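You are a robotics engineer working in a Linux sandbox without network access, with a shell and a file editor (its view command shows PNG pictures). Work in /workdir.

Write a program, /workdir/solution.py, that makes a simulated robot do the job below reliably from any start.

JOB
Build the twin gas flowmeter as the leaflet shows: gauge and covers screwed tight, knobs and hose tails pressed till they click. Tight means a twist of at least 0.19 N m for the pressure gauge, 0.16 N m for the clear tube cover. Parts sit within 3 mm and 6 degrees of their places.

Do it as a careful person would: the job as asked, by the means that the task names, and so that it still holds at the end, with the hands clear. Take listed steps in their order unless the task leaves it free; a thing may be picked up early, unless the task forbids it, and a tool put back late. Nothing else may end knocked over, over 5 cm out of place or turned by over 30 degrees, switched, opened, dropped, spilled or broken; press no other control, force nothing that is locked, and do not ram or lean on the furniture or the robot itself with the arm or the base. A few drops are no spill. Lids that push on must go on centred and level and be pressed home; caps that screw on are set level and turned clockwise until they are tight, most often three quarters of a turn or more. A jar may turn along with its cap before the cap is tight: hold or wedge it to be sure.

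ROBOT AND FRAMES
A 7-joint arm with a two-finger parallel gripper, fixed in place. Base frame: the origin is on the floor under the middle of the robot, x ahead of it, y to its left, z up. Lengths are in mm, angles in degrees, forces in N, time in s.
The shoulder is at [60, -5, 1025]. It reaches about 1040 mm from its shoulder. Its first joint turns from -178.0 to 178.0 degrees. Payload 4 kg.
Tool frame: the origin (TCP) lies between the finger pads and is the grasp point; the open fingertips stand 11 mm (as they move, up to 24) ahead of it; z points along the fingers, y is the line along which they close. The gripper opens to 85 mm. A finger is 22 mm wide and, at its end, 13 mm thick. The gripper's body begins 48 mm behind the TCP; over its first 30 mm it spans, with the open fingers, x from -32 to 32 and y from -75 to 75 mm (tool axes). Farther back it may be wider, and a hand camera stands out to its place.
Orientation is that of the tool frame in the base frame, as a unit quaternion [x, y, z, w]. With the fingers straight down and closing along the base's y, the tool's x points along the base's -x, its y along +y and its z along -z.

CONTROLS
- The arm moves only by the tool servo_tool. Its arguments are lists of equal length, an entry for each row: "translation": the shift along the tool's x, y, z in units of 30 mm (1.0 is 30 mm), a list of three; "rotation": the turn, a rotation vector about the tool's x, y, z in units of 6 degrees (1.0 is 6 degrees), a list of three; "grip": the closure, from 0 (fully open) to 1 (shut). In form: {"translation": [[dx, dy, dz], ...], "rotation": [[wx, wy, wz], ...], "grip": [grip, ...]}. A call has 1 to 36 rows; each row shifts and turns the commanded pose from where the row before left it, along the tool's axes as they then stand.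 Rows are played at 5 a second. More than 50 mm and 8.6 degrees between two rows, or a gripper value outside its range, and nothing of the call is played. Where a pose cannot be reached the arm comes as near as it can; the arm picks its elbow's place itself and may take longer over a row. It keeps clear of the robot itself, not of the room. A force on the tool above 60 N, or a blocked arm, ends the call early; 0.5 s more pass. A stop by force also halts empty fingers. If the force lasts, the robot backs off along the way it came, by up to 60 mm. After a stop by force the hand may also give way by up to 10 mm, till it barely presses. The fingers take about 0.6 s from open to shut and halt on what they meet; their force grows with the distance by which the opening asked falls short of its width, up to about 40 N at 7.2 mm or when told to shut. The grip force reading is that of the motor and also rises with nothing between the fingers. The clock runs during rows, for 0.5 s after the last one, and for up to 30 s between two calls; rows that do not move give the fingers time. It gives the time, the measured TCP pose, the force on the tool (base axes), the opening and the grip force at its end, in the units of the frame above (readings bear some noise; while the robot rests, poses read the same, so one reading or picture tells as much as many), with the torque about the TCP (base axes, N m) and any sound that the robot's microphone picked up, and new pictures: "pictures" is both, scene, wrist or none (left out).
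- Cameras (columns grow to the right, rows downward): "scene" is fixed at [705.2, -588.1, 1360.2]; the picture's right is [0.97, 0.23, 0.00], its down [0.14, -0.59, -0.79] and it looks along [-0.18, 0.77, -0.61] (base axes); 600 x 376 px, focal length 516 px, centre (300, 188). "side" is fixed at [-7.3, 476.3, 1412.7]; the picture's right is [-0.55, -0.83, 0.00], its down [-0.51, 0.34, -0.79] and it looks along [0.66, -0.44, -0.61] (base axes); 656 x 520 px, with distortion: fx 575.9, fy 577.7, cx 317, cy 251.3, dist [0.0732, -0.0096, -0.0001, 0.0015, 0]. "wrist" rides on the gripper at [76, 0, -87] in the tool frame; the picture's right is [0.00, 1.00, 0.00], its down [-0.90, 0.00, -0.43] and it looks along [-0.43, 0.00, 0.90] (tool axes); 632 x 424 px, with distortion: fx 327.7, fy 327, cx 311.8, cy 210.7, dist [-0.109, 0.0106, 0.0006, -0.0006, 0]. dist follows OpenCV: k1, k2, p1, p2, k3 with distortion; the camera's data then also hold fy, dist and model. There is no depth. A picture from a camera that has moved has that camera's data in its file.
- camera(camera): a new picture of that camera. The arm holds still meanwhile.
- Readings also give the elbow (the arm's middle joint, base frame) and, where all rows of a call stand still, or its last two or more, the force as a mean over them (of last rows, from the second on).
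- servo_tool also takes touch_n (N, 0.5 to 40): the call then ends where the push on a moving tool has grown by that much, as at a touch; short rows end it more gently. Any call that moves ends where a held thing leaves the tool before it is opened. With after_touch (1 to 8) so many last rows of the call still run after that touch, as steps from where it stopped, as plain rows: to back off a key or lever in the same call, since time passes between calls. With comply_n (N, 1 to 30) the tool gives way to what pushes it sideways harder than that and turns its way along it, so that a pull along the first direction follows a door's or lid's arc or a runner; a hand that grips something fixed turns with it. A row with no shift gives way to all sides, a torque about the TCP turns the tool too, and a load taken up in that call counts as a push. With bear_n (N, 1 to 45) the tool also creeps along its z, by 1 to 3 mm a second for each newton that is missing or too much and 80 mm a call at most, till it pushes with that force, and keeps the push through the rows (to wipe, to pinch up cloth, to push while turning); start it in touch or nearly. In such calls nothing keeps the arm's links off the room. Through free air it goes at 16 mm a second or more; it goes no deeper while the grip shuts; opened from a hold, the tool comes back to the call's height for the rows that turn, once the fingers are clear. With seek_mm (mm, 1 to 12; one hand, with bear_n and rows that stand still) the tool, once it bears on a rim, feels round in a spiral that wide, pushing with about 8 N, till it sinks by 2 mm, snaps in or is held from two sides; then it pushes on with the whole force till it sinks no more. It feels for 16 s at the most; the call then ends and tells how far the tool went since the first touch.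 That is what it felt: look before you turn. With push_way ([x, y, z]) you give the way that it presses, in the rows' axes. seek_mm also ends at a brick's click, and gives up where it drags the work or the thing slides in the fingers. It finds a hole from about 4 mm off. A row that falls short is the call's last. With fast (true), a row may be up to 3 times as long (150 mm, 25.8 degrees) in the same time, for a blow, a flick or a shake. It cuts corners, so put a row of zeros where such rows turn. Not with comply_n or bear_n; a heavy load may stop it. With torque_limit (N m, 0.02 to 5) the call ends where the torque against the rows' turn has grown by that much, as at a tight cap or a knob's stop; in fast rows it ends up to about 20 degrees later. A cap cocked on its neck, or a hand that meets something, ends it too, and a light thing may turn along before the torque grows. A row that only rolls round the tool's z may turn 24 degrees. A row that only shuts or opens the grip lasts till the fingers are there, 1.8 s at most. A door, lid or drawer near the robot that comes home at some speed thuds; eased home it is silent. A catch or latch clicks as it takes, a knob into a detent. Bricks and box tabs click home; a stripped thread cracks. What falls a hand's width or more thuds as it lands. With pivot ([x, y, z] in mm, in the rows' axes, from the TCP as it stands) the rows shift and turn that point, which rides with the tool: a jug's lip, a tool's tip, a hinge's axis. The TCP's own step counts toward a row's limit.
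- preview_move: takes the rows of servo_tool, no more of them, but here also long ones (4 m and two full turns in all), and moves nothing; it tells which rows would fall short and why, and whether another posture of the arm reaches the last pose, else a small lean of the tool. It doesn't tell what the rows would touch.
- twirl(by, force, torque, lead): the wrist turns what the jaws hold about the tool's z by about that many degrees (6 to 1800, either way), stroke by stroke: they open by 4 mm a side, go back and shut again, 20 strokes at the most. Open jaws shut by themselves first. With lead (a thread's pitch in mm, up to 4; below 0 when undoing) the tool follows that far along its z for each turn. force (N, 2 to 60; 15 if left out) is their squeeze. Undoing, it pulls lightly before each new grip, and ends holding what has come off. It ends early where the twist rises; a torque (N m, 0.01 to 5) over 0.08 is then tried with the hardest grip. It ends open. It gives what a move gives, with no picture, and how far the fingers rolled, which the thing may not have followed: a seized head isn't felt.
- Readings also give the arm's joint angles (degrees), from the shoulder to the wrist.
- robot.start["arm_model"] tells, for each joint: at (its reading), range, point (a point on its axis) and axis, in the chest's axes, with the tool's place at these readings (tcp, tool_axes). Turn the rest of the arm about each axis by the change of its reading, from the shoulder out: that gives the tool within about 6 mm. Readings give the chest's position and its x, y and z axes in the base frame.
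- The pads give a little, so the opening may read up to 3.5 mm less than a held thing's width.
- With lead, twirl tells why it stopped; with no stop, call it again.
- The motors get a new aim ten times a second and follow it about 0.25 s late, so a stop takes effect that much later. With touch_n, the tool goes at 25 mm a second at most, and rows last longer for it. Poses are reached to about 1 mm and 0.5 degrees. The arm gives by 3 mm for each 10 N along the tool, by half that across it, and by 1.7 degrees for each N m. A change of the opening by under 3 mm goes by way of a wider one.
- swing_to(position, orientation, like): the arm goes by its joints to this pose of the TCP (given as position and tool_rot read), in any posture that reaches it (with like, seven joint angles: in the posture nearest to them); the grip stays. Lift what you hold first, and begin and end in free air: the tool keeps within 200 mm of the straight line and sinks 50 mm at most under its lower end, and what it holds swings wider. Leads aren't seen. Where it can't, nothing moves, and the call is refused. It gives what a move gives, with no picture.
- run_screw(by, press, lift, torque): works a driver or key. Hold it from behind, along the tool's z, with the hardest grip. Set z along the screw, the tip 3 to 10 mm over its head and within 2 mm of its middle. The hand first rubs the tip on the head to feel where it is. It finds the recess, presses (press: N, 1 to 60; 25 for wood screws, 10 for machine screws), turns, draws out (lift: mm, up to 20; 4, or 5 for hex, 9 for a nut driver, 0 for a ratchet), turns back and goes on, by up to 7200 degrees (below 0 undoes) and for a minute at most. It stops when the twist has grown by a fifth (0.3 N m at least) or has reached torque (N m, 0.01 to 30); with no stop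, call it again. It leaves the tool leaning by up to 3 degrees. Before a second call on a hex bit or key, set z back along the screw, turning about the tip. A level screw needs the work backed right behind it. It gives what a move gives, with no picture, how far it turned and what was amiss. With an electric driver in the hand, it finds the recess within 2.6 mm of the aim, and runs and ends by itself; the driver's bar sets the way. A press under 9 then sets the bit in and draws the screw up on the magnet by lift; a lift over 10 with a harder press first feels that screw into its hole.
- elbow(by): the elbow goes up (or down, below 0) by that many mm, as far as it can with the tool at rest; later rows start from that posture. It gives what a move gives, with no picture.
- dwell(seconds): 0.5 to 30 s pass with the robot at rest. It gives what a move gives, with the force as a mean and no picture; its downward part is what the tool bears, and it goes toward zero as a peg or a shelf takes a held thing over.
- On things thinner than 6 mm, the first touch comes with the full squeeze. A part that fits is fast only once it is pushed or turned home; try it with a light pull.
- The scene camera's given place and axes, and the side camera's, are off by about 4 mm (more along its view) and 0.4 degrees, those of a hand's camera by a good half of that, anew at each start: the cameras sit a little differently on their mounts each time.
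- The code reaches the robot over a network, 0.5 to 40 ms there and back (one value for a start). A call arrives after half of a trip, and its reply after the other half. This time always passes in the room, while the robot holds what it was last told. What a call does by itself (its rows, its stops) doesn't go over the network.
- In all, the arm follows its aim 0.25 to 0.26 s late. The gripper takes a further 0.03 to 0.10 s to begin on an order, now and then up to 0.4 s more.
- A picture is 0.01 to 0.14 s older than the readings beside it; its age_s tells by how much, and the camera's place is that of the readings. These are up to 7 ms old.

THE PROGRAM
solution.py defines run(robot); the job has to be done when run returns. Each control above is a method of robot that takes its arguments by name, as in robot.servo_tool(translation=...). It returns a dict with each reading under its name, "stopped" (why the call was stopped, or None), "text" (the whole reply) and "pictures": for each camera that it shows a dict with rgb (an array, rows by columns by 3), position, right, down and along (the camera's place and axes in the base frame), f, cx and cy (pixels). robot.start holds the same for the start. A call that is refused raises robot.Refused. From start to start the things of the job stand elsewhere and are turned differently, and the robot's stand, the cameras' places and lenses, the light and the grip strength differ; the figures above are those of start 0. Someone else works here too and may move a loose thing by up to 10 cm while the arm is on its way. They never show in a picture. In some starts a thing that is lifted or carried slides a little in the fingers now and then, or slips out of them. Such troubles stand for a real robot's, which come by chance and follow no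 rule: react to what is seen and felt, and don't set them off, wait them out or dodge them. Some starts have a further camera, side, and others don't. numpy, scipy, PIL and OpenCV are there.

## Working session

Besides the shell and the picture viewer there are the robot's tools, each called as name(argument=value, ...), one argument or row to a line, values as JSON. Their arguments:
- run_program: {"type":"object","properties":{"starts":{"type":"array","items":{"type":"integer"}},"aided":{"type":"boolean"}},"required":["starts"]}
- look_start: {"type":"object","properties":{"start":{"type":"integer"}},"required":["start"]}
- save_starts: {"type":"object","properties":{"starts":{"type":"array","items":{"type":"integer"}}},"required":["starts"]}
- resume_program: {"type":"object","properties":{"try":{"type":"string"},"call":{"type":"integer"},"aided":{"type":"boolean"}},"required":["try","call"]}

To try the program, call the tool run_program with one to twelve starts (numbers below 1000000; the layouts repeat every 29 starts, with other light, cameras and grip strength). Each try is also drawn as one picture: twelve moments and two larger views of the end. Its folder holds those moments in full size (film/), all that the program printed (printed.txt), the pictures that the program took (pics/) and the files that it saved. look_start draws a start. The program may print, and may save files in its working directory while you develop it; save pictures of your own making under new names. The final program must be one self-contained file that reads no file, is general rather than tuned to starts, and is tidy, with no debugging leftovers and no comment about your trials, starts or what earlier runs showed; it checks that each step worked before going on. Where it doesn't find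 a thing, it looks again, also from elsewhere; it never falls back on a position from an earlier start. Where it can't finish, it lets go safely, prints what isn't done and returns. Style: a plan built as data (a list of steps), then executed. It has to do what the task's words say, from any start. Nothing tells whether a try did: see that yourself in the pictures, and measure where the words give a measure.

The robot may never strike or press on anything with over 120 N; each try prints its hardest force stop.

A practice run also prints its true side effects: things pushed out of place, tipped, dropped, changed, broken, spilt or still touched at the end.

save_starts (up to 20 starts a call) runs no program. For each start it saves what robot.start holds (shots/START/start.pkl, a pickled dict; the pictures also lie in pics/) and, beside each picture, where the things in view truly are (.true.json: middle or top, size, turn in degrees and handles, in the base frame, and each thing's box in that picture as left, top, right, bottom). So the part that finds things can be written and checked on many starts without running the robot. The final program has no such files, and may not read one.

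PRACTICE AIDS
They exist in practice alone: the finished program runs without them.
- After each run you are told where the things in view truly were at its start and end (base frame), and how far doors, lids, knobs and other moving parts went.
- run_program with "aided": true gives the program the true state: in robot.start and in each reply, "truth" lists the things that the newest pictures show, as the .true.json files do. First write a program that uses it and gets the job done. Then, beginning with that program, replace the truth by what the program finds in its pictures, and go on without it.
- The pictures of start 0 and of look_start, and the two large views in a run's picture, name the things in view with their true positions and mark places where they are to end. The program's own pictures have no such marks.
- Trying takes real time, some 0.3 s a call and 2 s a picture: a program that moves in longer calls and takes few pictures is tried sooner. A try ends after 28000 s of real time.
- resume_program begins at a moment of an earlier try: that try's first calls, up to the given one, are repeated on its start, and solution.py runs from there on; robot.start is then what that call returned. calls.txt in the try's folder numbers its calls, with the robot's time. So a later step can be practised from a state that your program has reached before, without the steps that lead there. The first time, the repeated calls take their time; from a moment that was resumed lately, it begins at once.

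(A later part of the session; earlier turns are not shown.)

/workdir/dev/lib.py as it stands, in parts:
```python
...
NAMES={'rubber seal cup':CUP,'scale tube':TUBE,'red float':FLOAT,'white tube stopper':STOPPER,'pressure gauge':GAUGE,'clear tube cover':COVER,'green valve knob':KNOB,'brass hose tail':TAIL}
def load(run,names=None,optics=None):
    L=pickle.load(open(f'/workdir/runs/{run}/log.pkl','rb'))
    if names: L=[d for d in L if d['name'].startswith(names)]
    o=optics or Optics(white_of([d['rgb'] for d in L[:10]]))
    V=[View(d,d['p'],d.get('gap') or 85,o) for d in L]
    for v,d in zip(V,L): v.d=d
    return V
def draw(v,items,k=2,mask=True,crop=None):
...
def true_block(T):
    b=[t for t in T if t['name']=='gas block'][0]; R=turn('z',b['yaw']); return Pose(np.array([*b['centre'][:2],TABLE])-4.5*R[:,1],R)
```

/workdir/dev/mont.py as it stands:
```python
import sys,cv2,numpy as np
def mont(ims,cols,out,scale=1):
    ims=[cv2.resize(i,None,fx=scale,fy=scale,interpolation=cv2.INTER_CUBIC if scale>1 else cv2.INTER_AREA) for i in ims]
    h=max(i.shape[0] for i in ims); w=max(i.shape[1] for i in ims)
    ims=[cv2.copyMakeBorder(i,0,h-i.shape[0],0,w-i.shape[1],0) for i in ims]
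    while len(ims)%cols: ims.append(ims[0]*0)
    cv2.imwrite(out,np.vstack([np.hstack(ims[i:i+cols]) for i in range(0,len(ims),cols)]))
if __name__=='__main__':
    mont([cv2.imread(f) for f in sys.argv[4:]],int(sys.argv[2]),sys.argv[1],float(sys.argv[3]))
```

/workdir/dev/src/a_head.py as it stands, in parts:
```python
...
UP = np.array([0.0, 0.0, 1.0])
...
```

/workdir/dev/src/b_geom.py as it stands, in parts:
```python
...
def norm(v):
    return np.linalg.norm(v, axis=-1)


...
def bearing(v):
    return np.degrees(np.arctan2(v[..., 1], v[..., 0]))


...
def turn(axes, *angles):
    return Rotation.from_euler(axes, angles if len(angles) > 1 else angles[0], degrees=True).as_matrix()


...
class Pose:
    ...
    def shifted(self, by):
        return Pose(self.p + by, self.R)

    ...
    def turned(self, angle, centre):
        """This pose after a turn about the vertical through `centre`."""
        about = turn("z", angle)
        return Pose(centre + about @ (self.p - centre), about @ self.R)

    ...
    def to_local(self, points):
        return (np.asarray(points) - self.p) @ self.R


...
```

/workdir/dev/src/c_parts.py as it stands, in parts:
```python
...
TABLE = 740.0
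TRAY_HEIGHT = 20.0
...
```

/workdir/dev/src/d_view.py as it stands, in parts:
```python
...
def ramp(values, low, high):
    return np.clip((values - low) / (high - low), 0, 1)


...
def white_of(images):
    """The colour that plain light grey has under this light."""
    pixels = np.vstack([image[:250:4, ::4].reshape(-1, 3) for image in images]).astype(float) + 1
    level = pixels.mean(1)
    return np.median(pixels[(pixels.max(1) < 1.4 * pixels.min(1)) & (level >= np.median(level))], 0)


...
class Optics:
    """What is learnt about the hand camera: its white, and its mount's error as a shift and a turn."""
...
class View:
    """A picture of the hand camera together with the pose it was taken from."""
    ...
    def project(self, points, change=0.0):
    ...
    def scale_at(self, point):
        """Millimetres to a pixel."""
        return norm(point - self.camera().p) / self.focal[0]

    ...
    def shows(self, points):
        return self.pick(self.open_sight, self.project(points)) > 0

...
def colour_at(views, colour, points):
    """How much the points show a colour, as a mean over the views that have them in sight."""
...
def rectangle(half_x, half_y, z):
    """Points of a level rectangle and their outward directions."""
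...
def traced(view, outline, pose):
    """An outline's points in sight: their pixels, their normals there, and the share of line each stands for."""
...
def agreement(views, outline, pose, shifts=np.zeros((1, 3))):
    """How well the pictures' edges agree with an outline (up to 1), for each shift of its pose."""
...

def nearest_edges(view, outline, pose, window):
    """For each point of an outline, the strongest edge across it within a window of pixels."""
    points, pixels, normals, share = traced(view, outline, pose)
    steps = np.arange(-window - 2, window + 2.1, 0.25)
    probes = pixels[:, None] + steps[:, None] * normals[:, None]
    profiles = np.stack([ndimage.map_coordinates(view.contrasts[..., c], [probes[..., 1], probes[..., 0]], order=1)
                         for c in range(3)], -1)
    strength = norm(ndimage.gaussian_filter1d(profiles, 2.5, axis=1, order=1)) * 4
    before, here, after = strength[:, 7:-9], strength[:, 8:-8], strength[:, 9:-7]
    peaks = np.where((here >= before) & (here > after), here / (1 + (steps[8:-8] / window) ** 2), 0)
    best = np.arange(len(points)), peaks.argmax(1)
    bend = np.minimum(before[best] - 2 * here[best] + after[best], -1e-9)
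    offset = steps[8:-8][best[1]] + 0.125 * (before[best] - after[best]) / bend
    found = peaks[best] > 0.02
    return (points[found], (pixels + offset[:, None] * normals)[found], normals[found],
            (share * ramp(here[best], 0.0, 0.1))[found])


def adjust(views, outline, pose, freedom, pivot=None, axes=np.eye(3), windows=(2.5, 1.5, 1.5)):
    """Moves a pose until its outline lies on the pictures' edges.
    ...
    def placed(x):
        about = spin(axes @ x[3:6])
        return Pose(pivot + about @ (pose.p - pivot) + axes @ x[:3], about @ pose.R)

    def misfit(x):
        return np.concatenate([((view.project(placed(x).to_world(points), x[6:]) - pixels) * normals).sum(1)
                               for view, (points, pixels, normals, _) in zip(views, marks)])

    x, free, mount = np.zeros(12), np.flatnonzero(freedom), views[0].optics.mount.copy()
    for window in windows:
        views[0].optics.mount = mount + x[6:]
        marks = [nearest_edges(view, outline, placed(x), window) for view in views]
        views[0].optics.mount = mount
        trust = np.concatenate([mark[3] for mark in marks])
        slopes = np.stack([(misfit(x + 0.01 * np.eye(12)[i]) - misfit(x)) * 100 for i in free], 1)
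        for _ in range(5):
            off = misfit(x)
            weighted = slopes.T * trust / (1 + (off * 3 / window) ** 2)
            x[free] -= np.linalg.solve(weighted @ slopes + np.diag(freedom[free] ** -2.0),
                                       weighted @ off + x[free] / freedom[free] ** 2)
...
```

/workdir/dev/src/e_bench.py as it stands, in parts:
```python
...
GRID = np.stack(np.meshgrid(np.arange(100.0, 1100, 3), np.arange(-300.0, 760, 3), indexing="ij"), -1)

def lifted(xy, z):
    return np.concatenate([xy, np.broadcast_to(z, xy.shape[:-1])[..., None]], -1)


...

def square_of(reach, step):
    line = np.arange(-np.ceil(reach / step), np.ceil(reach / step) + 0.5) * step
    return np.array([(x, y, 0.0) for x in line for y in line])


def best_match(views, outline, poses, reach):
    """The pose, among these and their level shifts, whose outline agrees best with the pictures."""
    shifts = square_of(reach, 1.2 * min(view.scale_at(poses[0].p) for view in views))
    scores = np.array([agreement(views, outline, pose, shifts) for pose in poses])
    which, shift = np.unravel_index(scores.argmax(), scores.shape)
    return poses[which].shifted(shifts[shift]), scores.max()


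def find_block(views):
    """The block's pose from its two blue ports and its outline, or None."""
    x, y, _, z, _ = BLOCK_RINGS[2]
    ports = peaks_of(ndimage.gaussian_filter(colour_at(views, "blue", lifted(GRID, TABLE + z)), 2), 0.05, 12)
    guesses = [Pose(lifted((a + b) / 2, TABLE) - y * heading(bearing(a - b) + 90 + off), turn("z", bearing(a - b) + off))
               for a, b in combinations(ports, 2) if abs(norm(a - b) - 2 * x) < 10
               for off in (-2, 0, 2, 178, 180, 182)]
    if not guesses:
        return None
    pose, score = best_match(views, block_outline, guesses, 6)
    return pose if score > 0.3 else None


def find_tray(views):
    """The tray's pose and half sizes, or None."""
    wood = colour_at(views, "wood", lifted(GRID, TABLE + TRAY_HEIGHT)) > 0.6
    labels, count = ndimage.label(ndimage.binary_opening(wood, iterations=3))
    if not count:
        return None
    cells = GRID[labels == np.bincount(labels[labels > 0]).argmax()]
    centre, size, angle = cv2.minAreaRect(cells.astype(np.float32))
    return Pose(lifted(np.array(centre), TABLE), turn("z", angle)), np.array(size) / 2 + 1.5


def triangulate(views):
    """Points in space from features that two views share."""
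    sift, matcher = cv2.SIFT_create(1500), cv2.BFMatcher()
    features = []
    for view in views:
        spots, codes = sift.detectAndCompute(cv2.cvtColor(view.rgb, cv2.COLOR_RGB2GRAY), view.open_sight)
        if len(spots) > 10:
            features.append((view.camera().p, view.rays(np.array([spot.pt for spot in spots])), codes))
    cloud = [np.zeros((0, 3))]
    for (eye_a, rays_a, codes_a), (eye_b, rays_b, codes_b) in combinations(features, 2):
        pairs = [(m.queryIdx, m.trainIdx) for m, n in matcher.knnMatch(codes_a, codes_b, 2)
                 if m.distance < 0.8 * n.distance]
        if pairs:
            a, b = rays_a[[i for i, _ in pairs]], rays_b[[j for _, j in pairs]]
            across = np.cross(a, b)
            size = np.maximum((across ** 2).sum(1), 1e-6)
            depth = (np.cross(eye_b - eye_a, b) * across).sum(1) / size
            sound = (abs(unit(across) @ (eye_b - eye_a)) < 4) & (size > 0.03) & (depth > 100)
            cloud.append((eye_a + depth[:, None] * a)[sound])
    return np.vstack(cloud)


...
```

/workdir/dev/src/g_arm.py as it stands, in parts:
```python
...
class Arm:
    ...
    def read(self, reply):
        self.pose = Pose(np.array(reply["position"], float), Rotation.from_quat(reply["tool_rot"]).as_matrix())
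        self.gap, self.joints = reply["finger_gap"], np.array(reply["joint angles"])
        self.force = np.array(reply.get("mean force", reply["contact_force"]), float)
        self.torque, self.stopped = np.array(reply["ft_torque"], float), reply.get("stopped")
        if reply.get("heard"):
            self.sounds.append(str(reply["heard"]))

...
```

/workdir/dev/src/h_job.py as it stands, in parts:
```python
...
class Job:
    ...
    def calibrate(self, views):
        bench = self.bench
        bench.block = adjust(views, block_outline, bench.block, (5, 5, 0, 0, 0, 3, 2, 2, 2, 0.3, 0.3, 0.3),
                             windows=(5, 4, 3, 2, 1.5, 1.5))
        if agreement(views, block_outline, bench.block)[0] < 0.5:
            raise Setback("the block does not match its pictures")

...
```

```bash
cd /workdir; cat >> dev/lib.py <<'E'
def track(run,name=None):
    """changes of the true places over a run"""
    L=pickle.load(open(f'/workdir/runs/{run}/log.pkl','rb')); last={}; out=[]
    for d in L:
        for t in d['truth']:
            if t['name'] in NAMES and (name is None or name in t['name']):
                key=(t['name'],tuple(t['centre']),t['tilt'])
                if not any(k[0]==key[0] and norm(np.subtract(k[1],key[1]))<2.5 and abs(k[2]-key[2])<5 for k in last):
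                    last[key]=1; out.append((d['n'],d['name'].split('/')[-2:],t['name'],t['centre'],t['tilt'],t['yaw'],d['p'].round()))
    return out
def views(run,a,b):
    L=pickle.load(open(f'/workdir/runs/{run}/log.pkl','rb')); w=white_of([d['rgb'] for d in L[:7]]); V=[]
    for d in L:
        if a<=d['n']<=b: v=View(d,d['p'],d['gap'],Optics(w,d['mount'])); v.d=d; V.append(v)
    return V
E
python - <<'E'
import sys; sys.path.insert(0,'/workdir/dev')
from lib import *
for r,n in (('013_start4','knob'),('013_start7','float'),('013_start5','stopper'),('013_start25','gauge'),('013_start25','cup')):
    print(r)
    for o in track(r,n)[:9]: print('  ',*o)
V=views('013_start4',168,180)+views('013_start25',88,96)
print([v.d['n'] for v in V])
cv2.imwrite('/workdir/v/a.png',np.vstack([np.hstack([draw(v,[],1,False) for v in vs]) for vs in (V[:2],V[2:4])]))
E
```

```text
013_start4
   3 ['survey', 'sweep'] green valve knob [342.0, 394.0, 769.0] 0 53.0 [ 611. -110. 1067.]
   3 ['survey', 'sweep'] green valve knob [441.0, 424.0, 769.0] 0 -108.0 [ 611. -110. 1067.]
   146 ['take', 'check_hold'] green valve knob [341.0, 394.0, 776.0] 0 53.0 [341. 394. 794.]
   151 ['bring', 'check_hold'] green valve knob [619.0, 16.0, 820.0] 0 0.0 [619.  15. 838.]
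   167 ['push_in', 'confirm'] green valve knob [619.0, 15.0, 794.0] 0 0.0 [624.  15. 871.]
   184 ['find_missing', 'sweep'] green valve knob [380.0, 394.0, 769.0] 0 -137.0 [ 612. -109. 1066.]
   228 ['take', 'check_hold'] green valve knob [380.0, 394.0, 777.0] 0 -137.0 [381. 395. 795.]
   232 ['bring', 'check_hold'] green valve knob [664.0, -9.0, 819.0] 0 -129.0 [664.  -9. 837.]
   248 ['push_in', 'confirm'] green valve knob [662.0, -10.0, 794.0] 0 -129.0 [665.  -7. 871.]
013_start7
   3 ['survey', 'sweep'] red float [429.0, 542.0, 749.0] 0 126.0 [ 612. -109. 1066.]
   3 ['survey', 'sweep'] red float [610.0, 270.0, 749.0] 0 103.0 [ 612. -109. 1066.]
   377 ['take', 'sight'] red float [576.0, 188.0, 745.0] 90 158.0 [623. 339. 823.]
   535 ['take', 'check_hold'] red float [430.0, 543.0, 757.0] 0 126.0 [429. 546. 781.]
   539 ['bring', 'check_hold'] red float [763.0, 145.0, 886.0] 0 22.0 [765. 145. 910.]
   551 ['drop_in', 'confirm'] red float [762.0, 143.0, 812.0] 0 33.0 [701. 176. 832.]
   565 ['take', 'check_hold'] red float [575.0, 189.0, 753.0] 90 158.0 [576. 190. 774.]
   568 ['turn_over', 'check_hold'] red float [628.0, 203.0, 765.0] 90 140.0 [629. 204. 786.]
   575 ['turn_over', 'study'] red float [628.0, 204.0, 745.0] 90 139.0 [598. 194. 808.]
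013_start5
   3 ['survey', 'sweep'] white tube stopper [458.0, 58.0, 750.0] 180 104.0 [ 611. -109. 1067.]
   3 ['survey', 'sweep'] white tube stopper [430.0, 64.0, 750.0] 0 -18.0 [ 611. -109. 1067.]
   328 ['take', 'check_hold'] white tube stopper [437.0, 93.0, 750.0] 0 -19.0 [390. 116. 794.]
013_start25
   3 ['survey', 'sweep'] pressure gauge [504.0, 185.0, 776.0] 0 -48.0 [ 612. -109. 1066.]
   90 ['take', 'check_hold'] pressure gauge [505.0, 185.0, 783.0] 0 -48.0 [501. 187. 806.]
   95 ['bring', 'check_hold'] pressure gauge [891.0, 36.0, 819.0] 1 -9.0 [886.  36. 846.]
   225 ['screw_on', 'confirm'] pressure gauge [890.0, 37.0, 803.0] 0 -1.0 [828.  10. 834.]
013_start25
   3 ['survey', 'sweep'] rubber seal cup [516.0, 283.0, 769.0] 0 136.0 [ 612. -109. 1066.]
   3 ['survey', 'sweep'] rubber seal cup [679.0, 204.0, 769.0] 0 -129.0 [ 612. -109. 1066.]
   414 ['take', 'check_hold'] rubber seal cup [679.0, 206.0, 778.0] 0 -128.0 [677. 198. 804.]
   474 ['bring', 'check_hold'] rubber seal cup [952.0, 26.0, 812.0] 1 165.0 [945.  26. 838.]
   504 ['push_in', 'confirm'] rubber seal cup [952.0, 26.0, 789.0] 0 165.0 [891. -29. 825.]
   521 ['take', 'check_hold'] rubber seal cup [517.0, 285.0, 777.0] 0 137.0 [515. 286. 804.]
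   525 ['bring', 'check_hold'] rubber seal cup [829.0, 47.0, 808.0] 0 168.0 [827.  47. 834.]
   538 ['push_in', 'confirm'] rubber seal cup [829.0, 48.0, 789.0] 0 168.0 [780.   0. 810.]
[171, 174, 90, 95]
```

View /workdir/v/a.png

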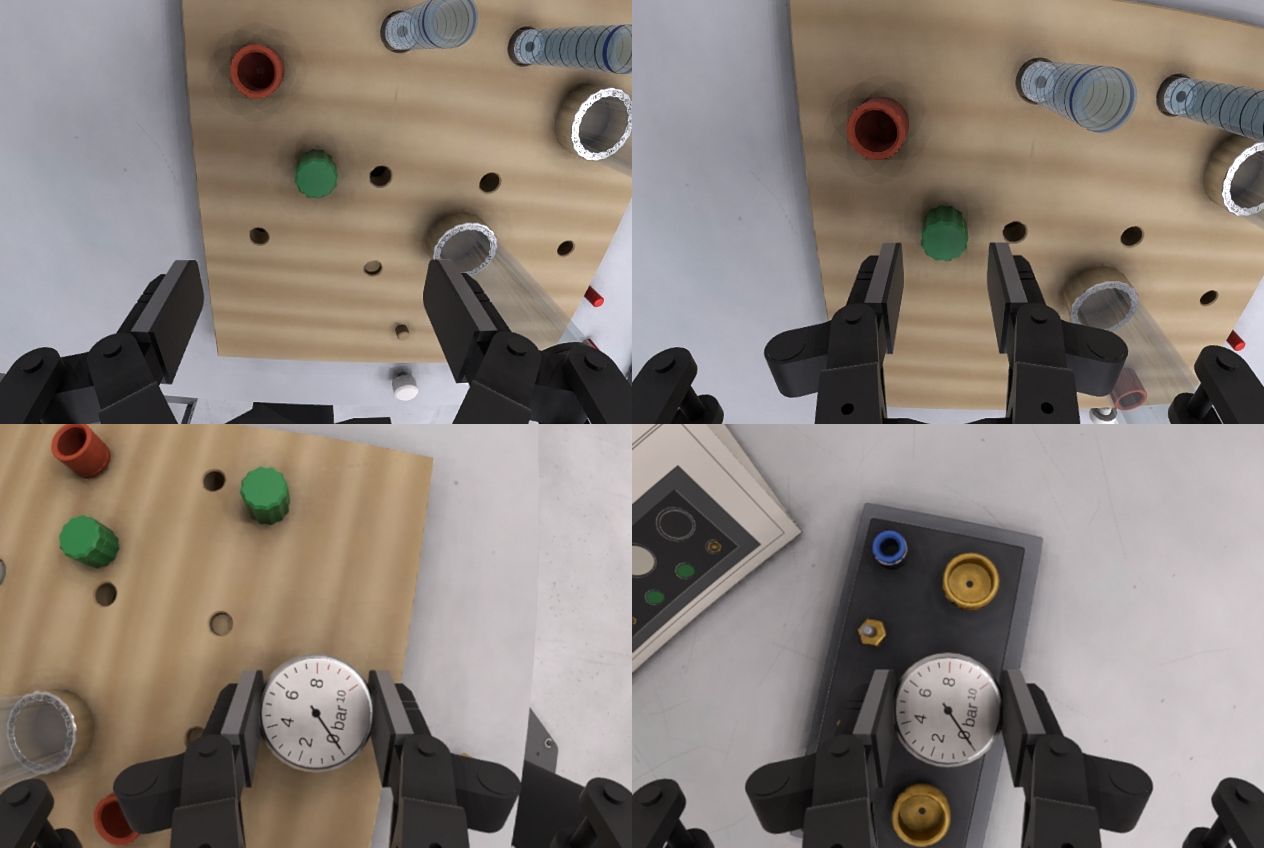

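```bash
cd /workdir; cat >> dev/lib.py <<'E'
def crop(v,c,half,size=200):
    u=v.project(np.array(c,float)); h=half/v.scale_at(np.array(c,float)); k=size/(2*h)
    M=np.array([[k,0,size/2-k*u[0]],[0,k,size/2-k*u[1]]]); return cv2.warpAffine(v.rgb[...,::-1].copy(),M,(size,size),flags=cv2.INTER_CUBIC)
def sheet(ims,cols,path='/workdir/v/a.png'):
    ims=list(ims); ims+=[0*ims[0]]*(-len(ims)%cols); cv2.imwrite(path,np.vstack([np.hstack(ims[i:i+cols]) for i in range(0,len(ims),cols)]))
def label(im,s): cv2.putText(im,s,(3,12),0,.42,(0,0,0),3); cv2.putText(im,s,(3,12),0,.42,(0,255,255),1); return im
E
python - <<'E'
import sys; sys.path.insert(0,'/workdir/dev')
from lib import *
ims=[]
def add(run,name,cond,half,n,a=0,b=9999,step=1):
    C=[(v.scale_at(np.array(t['centre'])),i,v,t) for i,v in enumerate(views(run,a,b)) for t in v.d['truth'] if name in t['name'] and cond(t) and v.shows(np.array(t['centre']))]
    for s,i,v,t in sorted(C,key=lambda c:c[:2])[:n*step:step]: ims.append(label(crop(v,t['centre'],half),'%s t%d %.2f'%(name,t['tilt'],s)))
add('013_start7','float',lambda t:t['tilt']>60 and t['centre'][2]<747,15,6,step=4)
add('013_start7','float',lambda t:t['tilt']<10 and t['centre'][2]<760,15,3)
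add('013_start9','gauge',lambda t:t['tilt']>10,35,3)
add('013_start18','tail',lambda t:t['tilt']>10,30,3)
add('013_start7','tube',lambda t:t['tilt']<10 and abs(t['centre'][2]-823)<2,55,3,step=3)
add('013_start4','cover',lambda t:t['tilt']<10,65,3,step=5)
add('013_start4','cup',lambda t:t['tilt']<10,20,1)
add('013_start4','knob',lambda t:t['tilt']<10,20,1)
add('013_start4','stopper',lambda t:t['tilt']>10,20,1)
sheet(ims,6)
print([v.d['n'] for v in views('013_start7',0,380) for t in v.d['truth'] if 'float' in t['name'] and t['centre'][0]==610])
E
dev/lg 013_start7 | awk '{n=substr($2,2)+0} n>=300 && n<=377' | grep -v -e ' foot ' -e plan_ -e hold -e find_m -e bring| cut -c1-150
```

```text
[3, 5, 7, 9, 11, 13, 15, 17, 19, 21, 24, 27, 30, 33, 37, 40, 43, 46, 51, 57, 62, 66, 72, 75, 82, 87, 179, 185, 188, 195, 200, 226, 231, 235, 242, 246, 263, 269, 274, 281, 286, 299, 306, 309, 316, 321, 338, 344, 347, 354, 357, 371]
 567 #303 . elbow tcp [281.4 474.6 901.] az-0 F [-0.1, 0.1, 0.5] Tz 0.01 gap 85.0 q [5 41 51 -111] 
 570 #306 sight <hose tail [339.2 476.8 740.] err [-0.8 -0.2 0.5] tilt 0> .. (1s)
 580 #316 take <hose tail [339.2 476.8 740.] err [0.2 -0.2 -8.5] tilt 0> => T(P[333. 476.8 789.1] az-0 t35 -> P[896.2 137.7 830.1] az-6 t35 open 23 sw
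 596 #326 enter [902.41 137.04 791.] 13 4 foot-mouth [-0.2 -0.41 -9.3]
 601 #329 let_go 10 => <hose tail [900.9 135.7 779.6] err [-3.1 -1.3 -26.9] tilt 0>
 612 #332 . elbow tcp [822.4 153.5 868.3] az-11 F [-0.2, 0.2, 0.3] Tz 0.0 gap 84.7 q [17 -61 -22 28] 
 625 #334 . swing tcp [821.9 152.7 1079.5] az-11 F [-0.6, 0.5, -0.3] Tz 0.02 gap 84.7 q [2 69 29 -85] 
 629 #338 confirm <hose tail [902.4 137. 781.] err [0.4 0. -0.5] tilt 0> 1
 629 #338 push_in hose tail 1 (2s)
 642 #342 . elbow tcp [507.7 230.7 868.5] az90 F [-0.7, 0.8, -0.7] Tz 0.02 gap 84.7 q [-3 -9 47 74] 
 643 #344 sight <seal cup [509.1 260.5 760.] err [0.1 0.5 0.5] tilt 0> ..
 653 #354 take <seal cup [509.1 260.5 760.] err [0.1 -0.5 -7.5] tilt 0> => T(P[509.1 262. 795.4] az90 t10 -> P[764.6 143.7 813.9] az12 t10 open 36 swe
 663 #362 enter [763.1 143.38 788.] 12.5 4 foot-mouth [0.32 -0.57 -8.49]
 667 #365 let_go 23 => <seal cup [763.3 142.9 779.] err [0.4 -0.1 -21.5] tilt 0>
 679 #368 . elbow tcp [702.1 176.8 867.8] az-28 F [-0.5, 0.6, -0.2] Tz -0.03 gap 85.1 q [8 87 46 -139] 
 681 #371 confirm <seal cup [763.1 143.4 778.5] err [-0.9 0.4 -1.] tilt 0> -1
 681 #371 push_in seal cup -1 (2s)
 696 #375 . elbow tcp [619.5 340.9 880.6] az80 F [0.6, 0.1, 0.1] Tz -0.01 gap 85.1 q [2 -38 47 84] 
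 697 #377 sight <seal cup [630.6 390.4 760.] err [-0.4 0.4 0.5] tilt 0> ..
```

View /workdir/v/a.png

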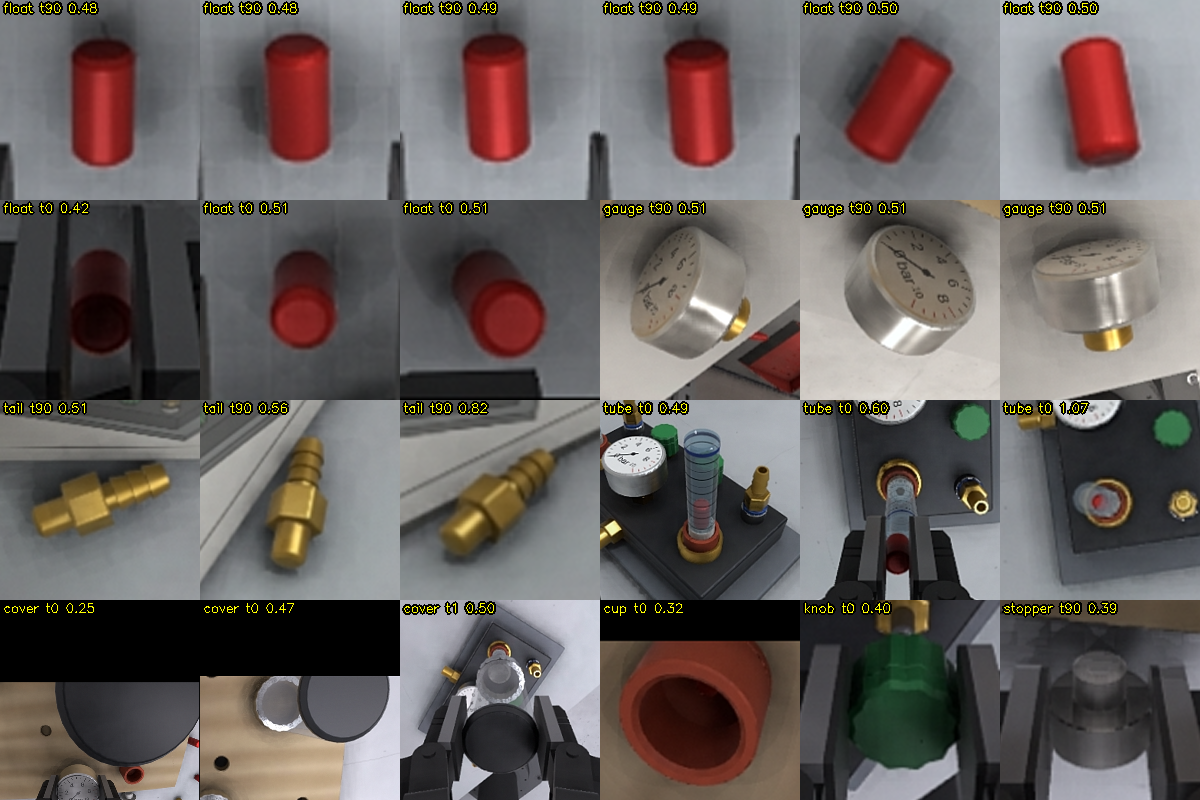

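```bash
cd /workdir; for s in 5 18 9; do echo == $s; dev/lg 013_start$s . 150| awk '{n=substr($2,2)+0} n<='$([ $s = 9 ] && echo 130 || echo 45) | grep -v -e ' part ' -e elbow; done; python - <<'E'
import sys; sys.path.insert(0,'/workdir/dev')
from lib import *
for s in (4,5,7,9,18,25):
    b=pickle.load(open(f'runs/013_start{s}/bench.pkl','rb')); print(s,b['tray'][0][0],bearing(b['tray'][0][1][:,0]).round(),b['tray'][1], b['leaflet'] and (b['leaflet'][0][0],b['leaflet'][0][1][:,2],b['leaflet'][1].round()))
V=views('013_start5',0,41); sheet([cv2.resize(draw(v,[(block_outline,true_block([t for w in V for t in w.d['truth']]))],1,False),None,fx=.5,fy=.5,interpolation=cv2.INTER_AREA) for v in V],4)
E
```

```text
== 5
 14 #2 . swing tcp [611.2 -109.4 1066.6] az84 F [-0.2, 0.1, 0.5] Tz -0.01 gap 85.4 q [-1 -13 95 102] 
 37 #21 sweep [[560 -6 90 15] [560 8 90 15] [560 22 90 15] [560 36 90 15] [560 50 90 15] [560 64 90 15]] =>  (1s)
 37 #21 calibrate  mount [-1.97 1.69 -0.29 -0.01 0.07 0.09] err [-3.1 -4.54] (1s)
 37 #21 add_parts  [[[0. 0. 1.]]] => [<stopper [426.9 60.5 740.] err [-3.1 -3.5 -0.2] tilt 0> <float [455.7 106. 740.] err [-2.3 -3. -0.1] tilt 0> <ho
 73 #41 views_of_block =>  (1s)
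 73 #41 calibrate SETBACK the block does not match its pictures
 73 #41 survey SETBACK the block does not match its pictures
 78 #42 stand_clear
 78 #42 recover
 89 #44 . swing tcp [611.9 -109. 1065.9] az84 F [-0.1, 0.1, 0.3] Tz -0.05 gap 85.4 q [-1 -13 95 101] 
== 18
 5 #2 . swing tcp [611.7 -109.2 1065.9] az84 F [-0.1, -0.8, 0.8] Tz 0.01 gap 85.3 q [-2 -13 94 101] 
 28 #21 sweep [[560 -6 90 15] [560 8 90 15] [560 22 90 15] [560 36 90 15] [560 50 90 15] [560 64 90 15]] =>  (1s)
 28 #21 calibrate  mount [-1.68 -0.12 -0.49 -0.33 0.13 0.09] err [0.09 -0.56]
 28 #21 add_parts  [[[0. 0. 1.]]] => [<stopper [475.6 446.4 740.] err [0.6 -0.6 -0.2] tilt 0> <stopper [379.7 248.6 740.] err [1.7 0.6 -0.2] tilt 0> <
 63 #33 views_of_block SETBACK the arm finds no way (it found no way there; nothing moved)
 63 #33 survey SETBACK the arm finds no way (it found no way there; nothing moved)
 64 #34 stand_clear
 64 #34 recover
 69 #36 . swing tcp [611.8 -108.3 1065.7] az84 F [0.1, -0.6, -0.1] Tz 0.01 gap 85.3 q [-3 -12 94 101] 
== 9
 8 #2 . swing tcp [611.4 -108.6 1066.3] az84 F [-0.2, -0.2, 0.2] Tz 0.0 gap 85.1 q [0 -14 95 102] 
 30 #21 sweep [[560 -6 90 15] [560 8 90 15] [560 22 90 15] [560 36 90 15] [560 50 90 15] [560 64 90 15]] => 
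 30 #21 calibrate  mount [2.06 1.24 -1.8 -0.21 0.34 0.22] err [0.2 -0.96]
 30 #21 add_parts  [[[0. 0. 1.]]] => [<stopper [762.4 387.6 740.] err [-0.6 -0.4 -0.2] tilt 0> <scale tube [642.3 397.5 744.] err [0.3 -0.5 0.] tilt 0
 76 #34 . swing tcp [717.4 180.7 1079.7] az-7 F [-0.2, 0.1, -0.1] Tz 0.02 gap 85.1 q [2 49 32 -68] 
 88 #43 views_of_block =>  (1s)
 88 #43 calibrate  mount [1.69 2.75 -2.9 -0.11 0.15 0.1] err [0.42 -0.27] (2s)
 88 #43 add_parts  [[[0. 0. 1.]]] => [<stopper [762.7 387.9 740.] err [-0.3 -0.1 -0.2] tilt 0> <scale tube [642.1 397.8 744.] err [0.1 -0.2 0.] tilt 0
 88 #43 add_parts  [[[0. 0. 1.]] [[-0. -0. -1.]] [[1. 0. 0.] [0.97 0.26 0.] [0.87 0.5 0.] [0.71 0.71 0.] [0.5 0.87 0.] [0.26 0.97 0.]]] => [<stopper [
 120 #51 study <stopper [763.3 387.5 740.] err [0.3 -0.5 -0.2] tilt 0> => True (1s)
 133 #59 study <scale tube [642.4 397.7 744.] err [0.4 -0.3 0.] tilt 0> => True (1s)
 148 #68 study <scale tube [598.3 444.7 744.] err [-0.7 -0.3 0.] tilt 0> => True (1s)
 160 #75 study <stopper [196.8 -113.7 740.] err [-315.2 -273.7 -0.2] tilt 0> => False (1s)
 167 #81 study <stopper [394.5 -130.9 750.5] ax[1. 0.01 -0.01] err [-107.7 -290.7 0.4] tilt 0> => False (1s)
 194 #91 . swing tcp [839.1 267.3 1079.4] az-4 F [-0.3, -0.3, -1.0] Tz 0.0 gap 85.1 q [-1 62 32 -75] 
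 198 #94 study <stopper [948.7 270.7 750.4] ax[0.66 -0.75 0.] err [192.2 -124.6 0.4] tilt 0> => False (1s)
 207 #96 . swing tcp [753.4 -252.6 1057.2] az-20 F [0.8, 0.0, -0.2] Tz 0.02 gap 85.1 q [-1 0 56 0] 
 238 #121 sweep [[760 -20 0 30] [760 -2 0 30] [760 16 0 30] [760 34 0 30] [760 52 0 30] [760 70 0 30]] => 
 238 #121 add_parts  [[[0. 0. 1.]]] => [<stopper [512.2 158.8 740.] err [0.2 -1.2 -0.2] tilt 0>] (3s)
 238 #121 add_parts  [[[0. 0. 1.]] [[-0. -0. -1.]] [[1. 0. 0.] [0.97 0.26 0.] [0.87 0.5 0.] [0.71 0.71 0.] [0.5 0.87 0.] [0.26 0.97 0.]]] => [<stopper
 253 #127 study <stopper [512.2 159.9 740.] err [0.2 -0.1 -0.2] tilt 0> => True (1s)
 253 #127 find_missing  missing [] (32s)
 253 #127 survey None 1 (54s)
 253 #127 find_missing missing []
 253 #127 plan_fitting <pressure gauge [482.3 294.8 760.] err [-0.7 -0.2 -0.5] tilt 0> 1 => T(P[481.6 295.4 797.8] az-40 t20 -> P[819.7 162.6 824.8] a
 261 #130 sight <pressure gauge [482.7 294.2 760.] err [-0.3 -0.8 -0.5] tilt 0> ..
 261 #130 plan_fitting <pressure gauge [482.7 294.2 760.] err [-0.3 -0.8 -0.5] tilt 0> 1 => T(P[482.1 294.7 797.8] az-40 t20 -> P[819.7 162.6 824.8] a
4 [472.  358.5 740. ] 45.0 [129.84 136.2 ] (array([786.94, 448.56, 831.5 ]), array([-0.63, -0.62,  0.48]), np.float64(233.0))
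5 [508. 252. 740.] 45.0 [130.9  139.39] (array([799.62, 289.87, 858.42]), array([-0.52, -0.7 ,  0.49]), np.float64(215.0))
7 [505.75 393.75 740.  ] 45.0 [129.84 135.14] (array([782.33, 497.26, 817.34]), array([-0.61, -0.61,  0.5 ]), np.float64(219.0))
9 [550.09 357.56 740.  ] 43.0 [130.79 137.06] (array([810.68, 451.43, 816.26]), array([-0.59, -0.61,  0.53]), np.float64(219.0))
18 [577.75 323.25 740.  ] 45.0 [128.78 136.2 ] (array([851.76, 391.36, 818.4 ]), array([-0.7 , -0.52,  0.5 ]), np.float64(241.0))
25 [571.21 249.03 740.  ] 42.0 [130.52 137.17] (array([870.39, 352.18, 829.42]), array([-0.66, -0.55,  0.51]), np.float64(214.0))
```

View /workdir/v/a.png

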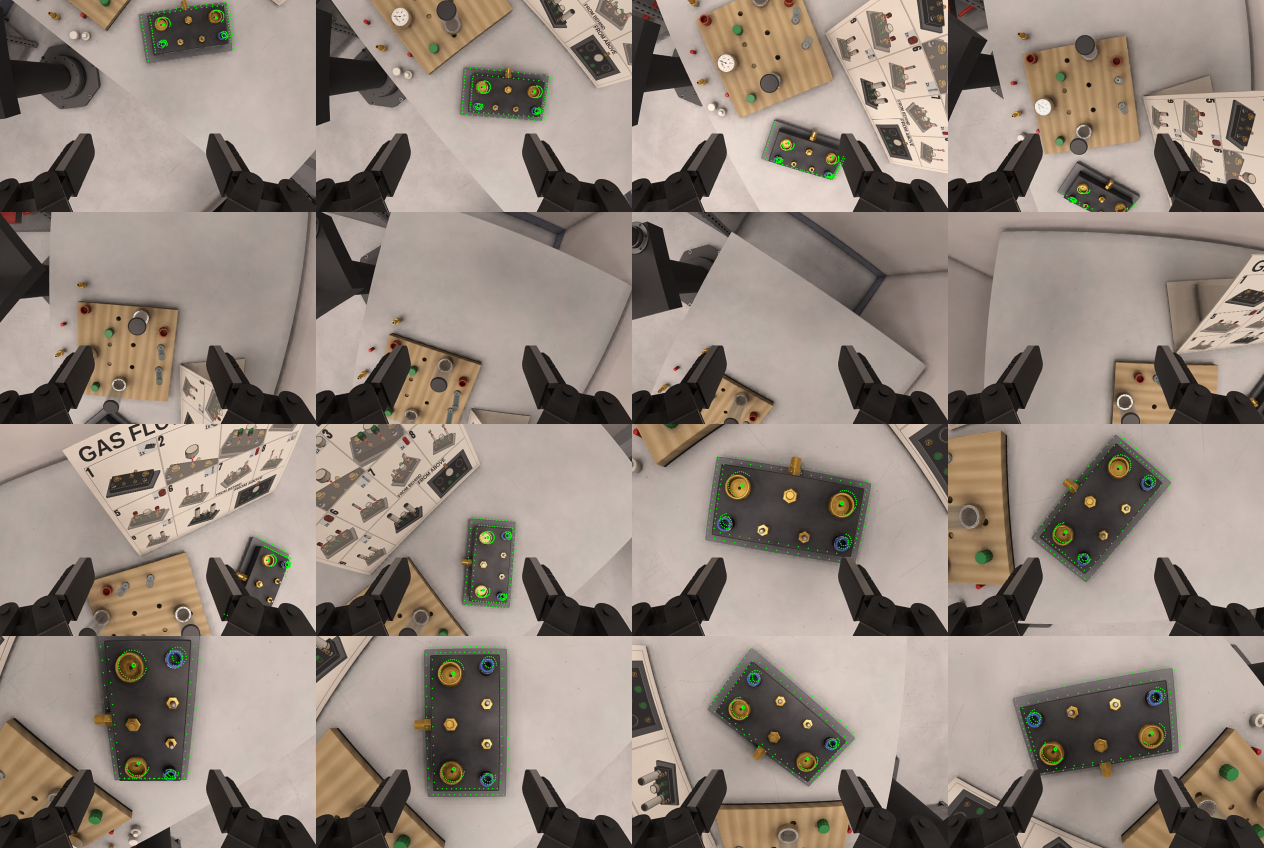

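```bash
cd /workdir; grep -c snap runs/013*/log.txt; dev/lg 013_start25 . 120| awk '{n=substr($2,2)+0} n>=95 && n<=225' | grep -E 'gap 4[0-3]|tighten|bring' | cut -d' ' -f3,5- | sed 's/ q .*\]//' | awk 'NR<14 || NR>62'; for s in 4 5 7 18 25; do dev/lg 013_start$s 'tighten|TQ' | awk '/TQ/{t++} /tighten/{printf "%s(%d) ", $(NF), t; t=0} END{print ""}'; done; dev/lg 013_start25 . 120| awk '{n=substr($2,2)+0} n>=765 && n<=932' | grep -E 'gap 3[4-7]|tighten' | cut -d' ' -f3,5- | sed 's/ q .*\]//' | tail -32
```

```text
runs/013_start18/log.txt:3
runs/013_start25/log.txt:4
runs/013_start4/log.txt:4
runs/013_start5/log.txt:4
runs/013_start7/log.txt:4
runs/013_start9/log.txt:0
#95 pressure gauge 1 => [T(P[500.8 187.6 797.9] az-37 t30 -> P[886.6 36.6 824.9] az3 t30 open 55 sweep [-40 4
#96 [889.1 37. 802.5] az2 F [0.3, 0.2, -1.9] Tz -0.02 gap 41.1 
#97 [890.1 36.5 800.5] az2 F [-0.3, -0.7, -0.4] Tz 0.02 gap 41.1 
#98 [889.7 36.7 798.2] az2 F [-0.8, 0.3, -0.5] Tz 0.0 gap 41.1 STOP 2
#99 [889.7 36.7 798.2] az2 F [-4.5, -1.0, 1.9] Tz 0.02 gap 41.1 
#100 [889.8 36.8 798.1] az-38 F [-0.8, -1.0, 2.1] Tz 0.0 gap 41.1 
#104 [889.9 36.4 797.4] az43 F [-1.4, 0.3, -0.8] Tz 0.01 gap 41.8 
#105 [889.9 36.5 797.4] az43 F [-1.7, 0.3, 2.5] Tz 0.01 gap 41.8 
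#106 [889.7 36.6 797.2] az-37 F [2.1, 1.1, 2.9] Tz 0.04 gap 41.8 
#110 [890. 36.7 796.6] az43 F [-1.0, -0.2, 0.4] Tz -0.03 gap 41.5 
#111 [890. 36.7 796.6] az43 F [0.1, 0.4, 3.2] Tz -0.02 gap 41.5 
#112 [890. 36.8 796.5] az-37 F [-6.0, 0.7, 4.3] Tz 0.01 gap 41.3 
#116 [890.4 37.3 797.3] az43 F [-2.9, 0.4, 1.7] Tz 0.0 gap 42.1 
#211 [891.1 37. 793.7] az16 F [1.8, -0.3, 0.5] Tz 0.26 gap 41.6 
#212 [891.1 36.9 793.7] az15 F [0.7, -1.6, 0.5] Tz 0.31 gap 41.6 
#213 [891.1 36.9 793.7] az13 F [2.5, 1.5, 0.3] Tz 0.32 gap 41.6 
#214 [890.9 36.9 793.7] az12 F [1.7, 1.1, -0.3] Tz 0.3 gap 41.2 
#214 [890.56 36.78 793.5] => True
True(1) True(1) True(1) 
True(1) 
True(1) 
True(1) 
True(1) True(1) True(1) 
#871 [952.7 26. 782.] az-29 F [-4.1, 1.9, 2.5] Tz -0.04 gap 35.8 
#875 [951.3 26. 781.5] az32 F [0.0, 0.8, 0.1] Tz 0.0 gap 35.9 
#876 [951.3 25.9 781.5] az32 F [-0.5, 0.5, 2.6] Tz 0.05 gap 35.9 
#877 [951.4 26.2 781.5] az-28 F [-3.2, 1.0, 2.8] Tz 0.07 gap 35.9 
#881 [951.9 26.7 781.6] az32 F [-2.2, 2.2, -0.7] Tz 0.0 gap 35.6 
#882 [951.9 26.7 781.6] az32 F [-1.3, 1.5, 2.3] Tz 0.02 gap 35.6 
#883 [953. 25.7 781.4] az-29 F [-1.4, 2.2, 2.0] Tz 0.02 gap 35.6 
#887 [951.6 26.4 781.1] az32 F [0.2, 0.2, 2.4] Tz -0.03 gap 35.4 
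#888 [951.6 26.4 781.1] az32 F [-0.8, -0.8, 3.4] Tz -0.02 gap 35.4 
#889 [951.8 26.1 780.9] az-28 F [3.4, -0.1, 1.6] Tz 0.07 gap 35.4 
#893 [951.8 26.2 780.3] az32 F [-0.7, -0.2, -0.8] Tz 0.01 gap 36.0 
#894 [951.8 26.2 780.3] az32 F [-1.1, 0.2, 2.3] Tz 0.0 gap 36.0 
#895 [951.3 26. 780.1] az-28 F [0.0, 1.9, 4.7] Tz -0.03 gap 36.0 
#899 [951.2 26.4 779.5] az32 F [-0.2, -0.3, -0.3] Tz 0.0 gap 35.8 
#900 [951.2 26.6 779.5] az32 F [-2.1, 1.5, 3.3] Tz -0.02 gap 35.8 
#901 [951.8 26.3 779.3] az-28 F [-4.9, 0.3, 2.6] Tz -0.03 gap 35.8 
#905 [949.8 25.8 780.7] az32 F [0.3, 0.3, -0.3] Tz -0.03 gap 35.5 
#906 [949.9 25.7 780.7] az32 F [-3.6, 0.2, 2.1] Tz 0.01 gap 35.5 
#907 [950.3 27.4 780.4] az-28 F [-2.9, -0.4, 3.1] Tz -0.03 gap 35.5 
#911 [951.2 26.7 779.3] az32 F [-1.5, 0.9, 0.8] Tz 0.0 gap 36.2 
#912 [951.1 26.9 779.3] az32 F [-4.7, 1.1, 2.5] Tz 0.01 gap 36.2 
#913 [951.5 26.5 779.2] az-28 F [-3.8, 1.4, 4.3] Tz -0.05 gap 36.2 
#917 [951.7 27.1 779.4] az32 F [-1.1, 1.0, -0.4] Tz 0.03 gap 35.5 
#918 [951.9 27. 779.4] az32 F [-0.4, 0.8, 2.9] Tz 0.06 gap 35.5 
#919 [952.1 26.5 779.4] az3 F [-0.1, 0.8, 1.4] Tz -0.15 gap 35.5 STOP 6 TQ
#920 [952.1 26.5 779.4] az2 F [0.6, -0.5, 0.2] Tz 0.22 gap 35.5 
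#921 [952.1 26.6 779.4] az1 F [0.9, -0.3, -0.1] Tz 0.17 gap 35.5 
#922 [952.2 26.6 779.4] az-1 F [-2.5, 1.3, 0.4] Tz 0.22 gap 35.5 
#923 [952.1 26.5 779.4] az-2 F [0.5, 0.0, -0.1] Tz 0.25 gap 35.5 
#924 [951.9 26.2 779.5] az-4 F [-0.2, -0.3, -0.9] Tz 0.27 gap 35.5 
#925 [952. 26.1 779.5] az-5 F [-0.2, 0.3, -0.3] Tz 0.28 gap 35.5 
#925 [951.64 26.13 785.] => True
```

```bash
cd /workdir; cat > dev/ed.py <<'E'
import glob
def path(k): return glob.glob(f'/workdir/dev/src/{k}_*.py')[0]
def sub(k,a,b):
    p=path(k); s=open(p).read(); assert s.count(a)==1,(p,a,s.count(a)); open(p,'w').write(s.replace(a,b))
def cut(k,a,b,new=''):
    """replace from the start of a up to the start of b"""
    p=path(k); s=open(p).read(); assert s.count(a)==1,(p,a,s.count(a)); i=s.index(a); j=s.index(b,i+1) if b else len(s); old=s[i:j]; open(p,'w').write(s[:i]+new+s[j:]); return old
E
python - <<'E'
import sys; sys.path.insert(0,'dev')
from ed import *
moved=cut('e','def square_of','def find_block')
sub('d','def nearest_edges(',moved+'''def nearest_match(view, outline, pose, window):
    """The points of an outline, put where the whole of it agrees best with the picture within a window of pixels."""
    moved, score = best_match([view], outline, [pose], window * view.scale_at(pose.p))
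    points, pixels, normals, share = traced(view, outline, moved)
    return points, pixels, normals, share * ramp(score, 0.15, 0.4)


def nearest_edges(''')
sub('d','marks = [nearest_edges(view, outline, placed(x), window) for view in views]','marks = [(nearest_edges if window < 6 else nearest_match)(view, outline, placed(x), window) for view in views]')
sub('h','windows=(5, 4, 3, 2, 1.5, 1.5))','windows=(16, 8, 4, 3, 2, 1.5, 1.5))')
cut('e','def find_tray','def triangulate','''def find_tray(views):
    """The tray's pose and half sizes from its wood and its rim, or None."""
    wood = colour_at(views, "wood", lifted(GRID, TABLE + TRAY_HEIGHT)) > 0.6
    labels, count = ndimage.label(ndimage.binary_opening(wood, iterations=3))
    if not count:
        return None
    cells = GRID[labels == np.bincount(labels[labels > 0]).argmax()]
    centre, size, angle = cv2.minAreaRect(cells.astype(np.float32))
    rough = Pose(lifted(np.array(centre), TABLE), turn("z", angle))
    steps, sides = np.arange(-9, 9.1, 0.5), []
    for edge, outward in zip(*(np.split(item, 4) for item in rectangle(*np.array(size) / 2, TRAY_HEIGHT))):
        scores = np.array([agreement(views, lambda eye: (edge, np.cross(UP, outward)), pose,
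                                     steps[:, None] * (pose.R @ outward[0]))
                           for pose in (rough.turned(off, rough.p) for off in TRAY_TURNS)])
        sides.append(ndimage.gaussian_filter(scores, 1.0))
    best = np.argmax(sum(scores.max(1) for scores in sides))
    out = np.array([steps[scores[best].argmax()] for scores in sides])
    pose = rough.turned(TRAY_TURNS[best], rough.p)
    return pose.shifted(pose.R[:, :2] @ (out[:2] - out[2:]) / 2), (size + out[:2] + out[2:]) / 2


''')
sub('e','\n\ndef lifted','\nTRAY_TURNS = np.arange(-2, 2.1, 0.25)\n\n\ndef lifted')
E
cat > /tmp/t6.py <<'E'
import sys; sys.path.insert(0,'/workdir/dev')
from lib import *
for run in sys.argv[1:]:
    V=load(run,('/survey/sweep','/survey/views')); V=V[:16]; o=V[0].optics; T=[t for v in V for t in v.d['truth']]; tb=true_block(T); t=time.time()
    S=[v for v in V if 'sweep' in v.d['name']][:10]; b=find_block(S)
    for vs in (S,V):
        b=adjust(vs,block_outline,b,(5,5,0,0,0,3,2,2,2,.3,.3,.3),windows=(16,8,4,3,2,1.5,1.5)); print(run,o.mount,(b.p-tb.p)[:2],agreement(vs,block_outline,b),end='|')
    tr=find_tray(V); tu=[t for t in T if 'scale' in t['name']][0]; print(tr[1],bearing(tr[0].R[:,0]).round(1),tu['yaw'],tr[0].to_local(tu['centre'])[:2],round(time.time()-t))
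E
python /tmp/t6.py 012_start0 013_start{4,5,7,9,18,25} | sed 's/013_start//g'
```

```text
012_start0 [ 0.35  0.79  0.89 -0.29  0.13  0.18] [0.01 0.37] [0.79]|012_start0 [ 0.46  1.34 -0.1  -0.29  0.05  0.13] [ 0.12 -0.2 ] [0.84]|[129.81 135.26] 39.0 -51.0 [94.   32.49] 8
4 [ 0.1   0.97 -0.13 -0.4  -0.1   0.14] [ 0.74 -0.53] [0.81]|4 [ 0.42 -0.63 -0.63 -0.36  0.07  0.24] [ 0.53 -0.22] [0.86]|[129.84 135.45] 45.0 -45.0 [94.4  32.42] 5
5 [ 0.53  3.02  2.66 -0.09  0.41  0.05] [ 0.23 -0.1 ] [0.81]|5 [ 1.4   3.64  2.08 -0.17  0.29  0.06] [ 0.01 -0.2 ] [0.85]|[129.59 135.39] 45.0 -45.0 [94.36 32.23] 5
7 [-0.85 -0.85 -0.21 -0.19  0.24  0.03] [-0.97 -0.02] [0.8]|7 [-0.41  0.23 -0.89 -0.18  0.1   0.11] [-0.58 -0.26] [0.83]|[129.84 135.14] 45.0 -45.0 [95.31 31.82] 4
9 [ 1.27  2.23 -1.89 -0.12  0.26  0.14] [ 0.51 -0.45] [0.78]|9 [ 1.64  2.78 -2.9  -0.1   0.15  0.1 ] [ 0.44 -0.25] [0.84]|[129.79 135.56] 42.6 -47.0 [95.2  31.73] 4
18 [-1.98 -0.8  -0.31 -0.31  0.21  0.09] [ 0.09 -0.51] [0.77]|18 [-1.96 -1.7  -1.27 -0.23  0.25  0.07] [ 0.06 -0.11] [0.81]|[129.78 134.89] 45.0 -45.0 [94.75 32.36] 5
25 [-1.74  2.22  1.59 -0.07 -0.32 -0.34] [-0.81 -0.17] [0.56]|25 [-2.53 -1.1   3.5   0.3  -0.05  0.18] [0.82 0.03] [0.74]|[129.89 135.31] 41.8 -48.0 [94.61 31.09] 5
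```

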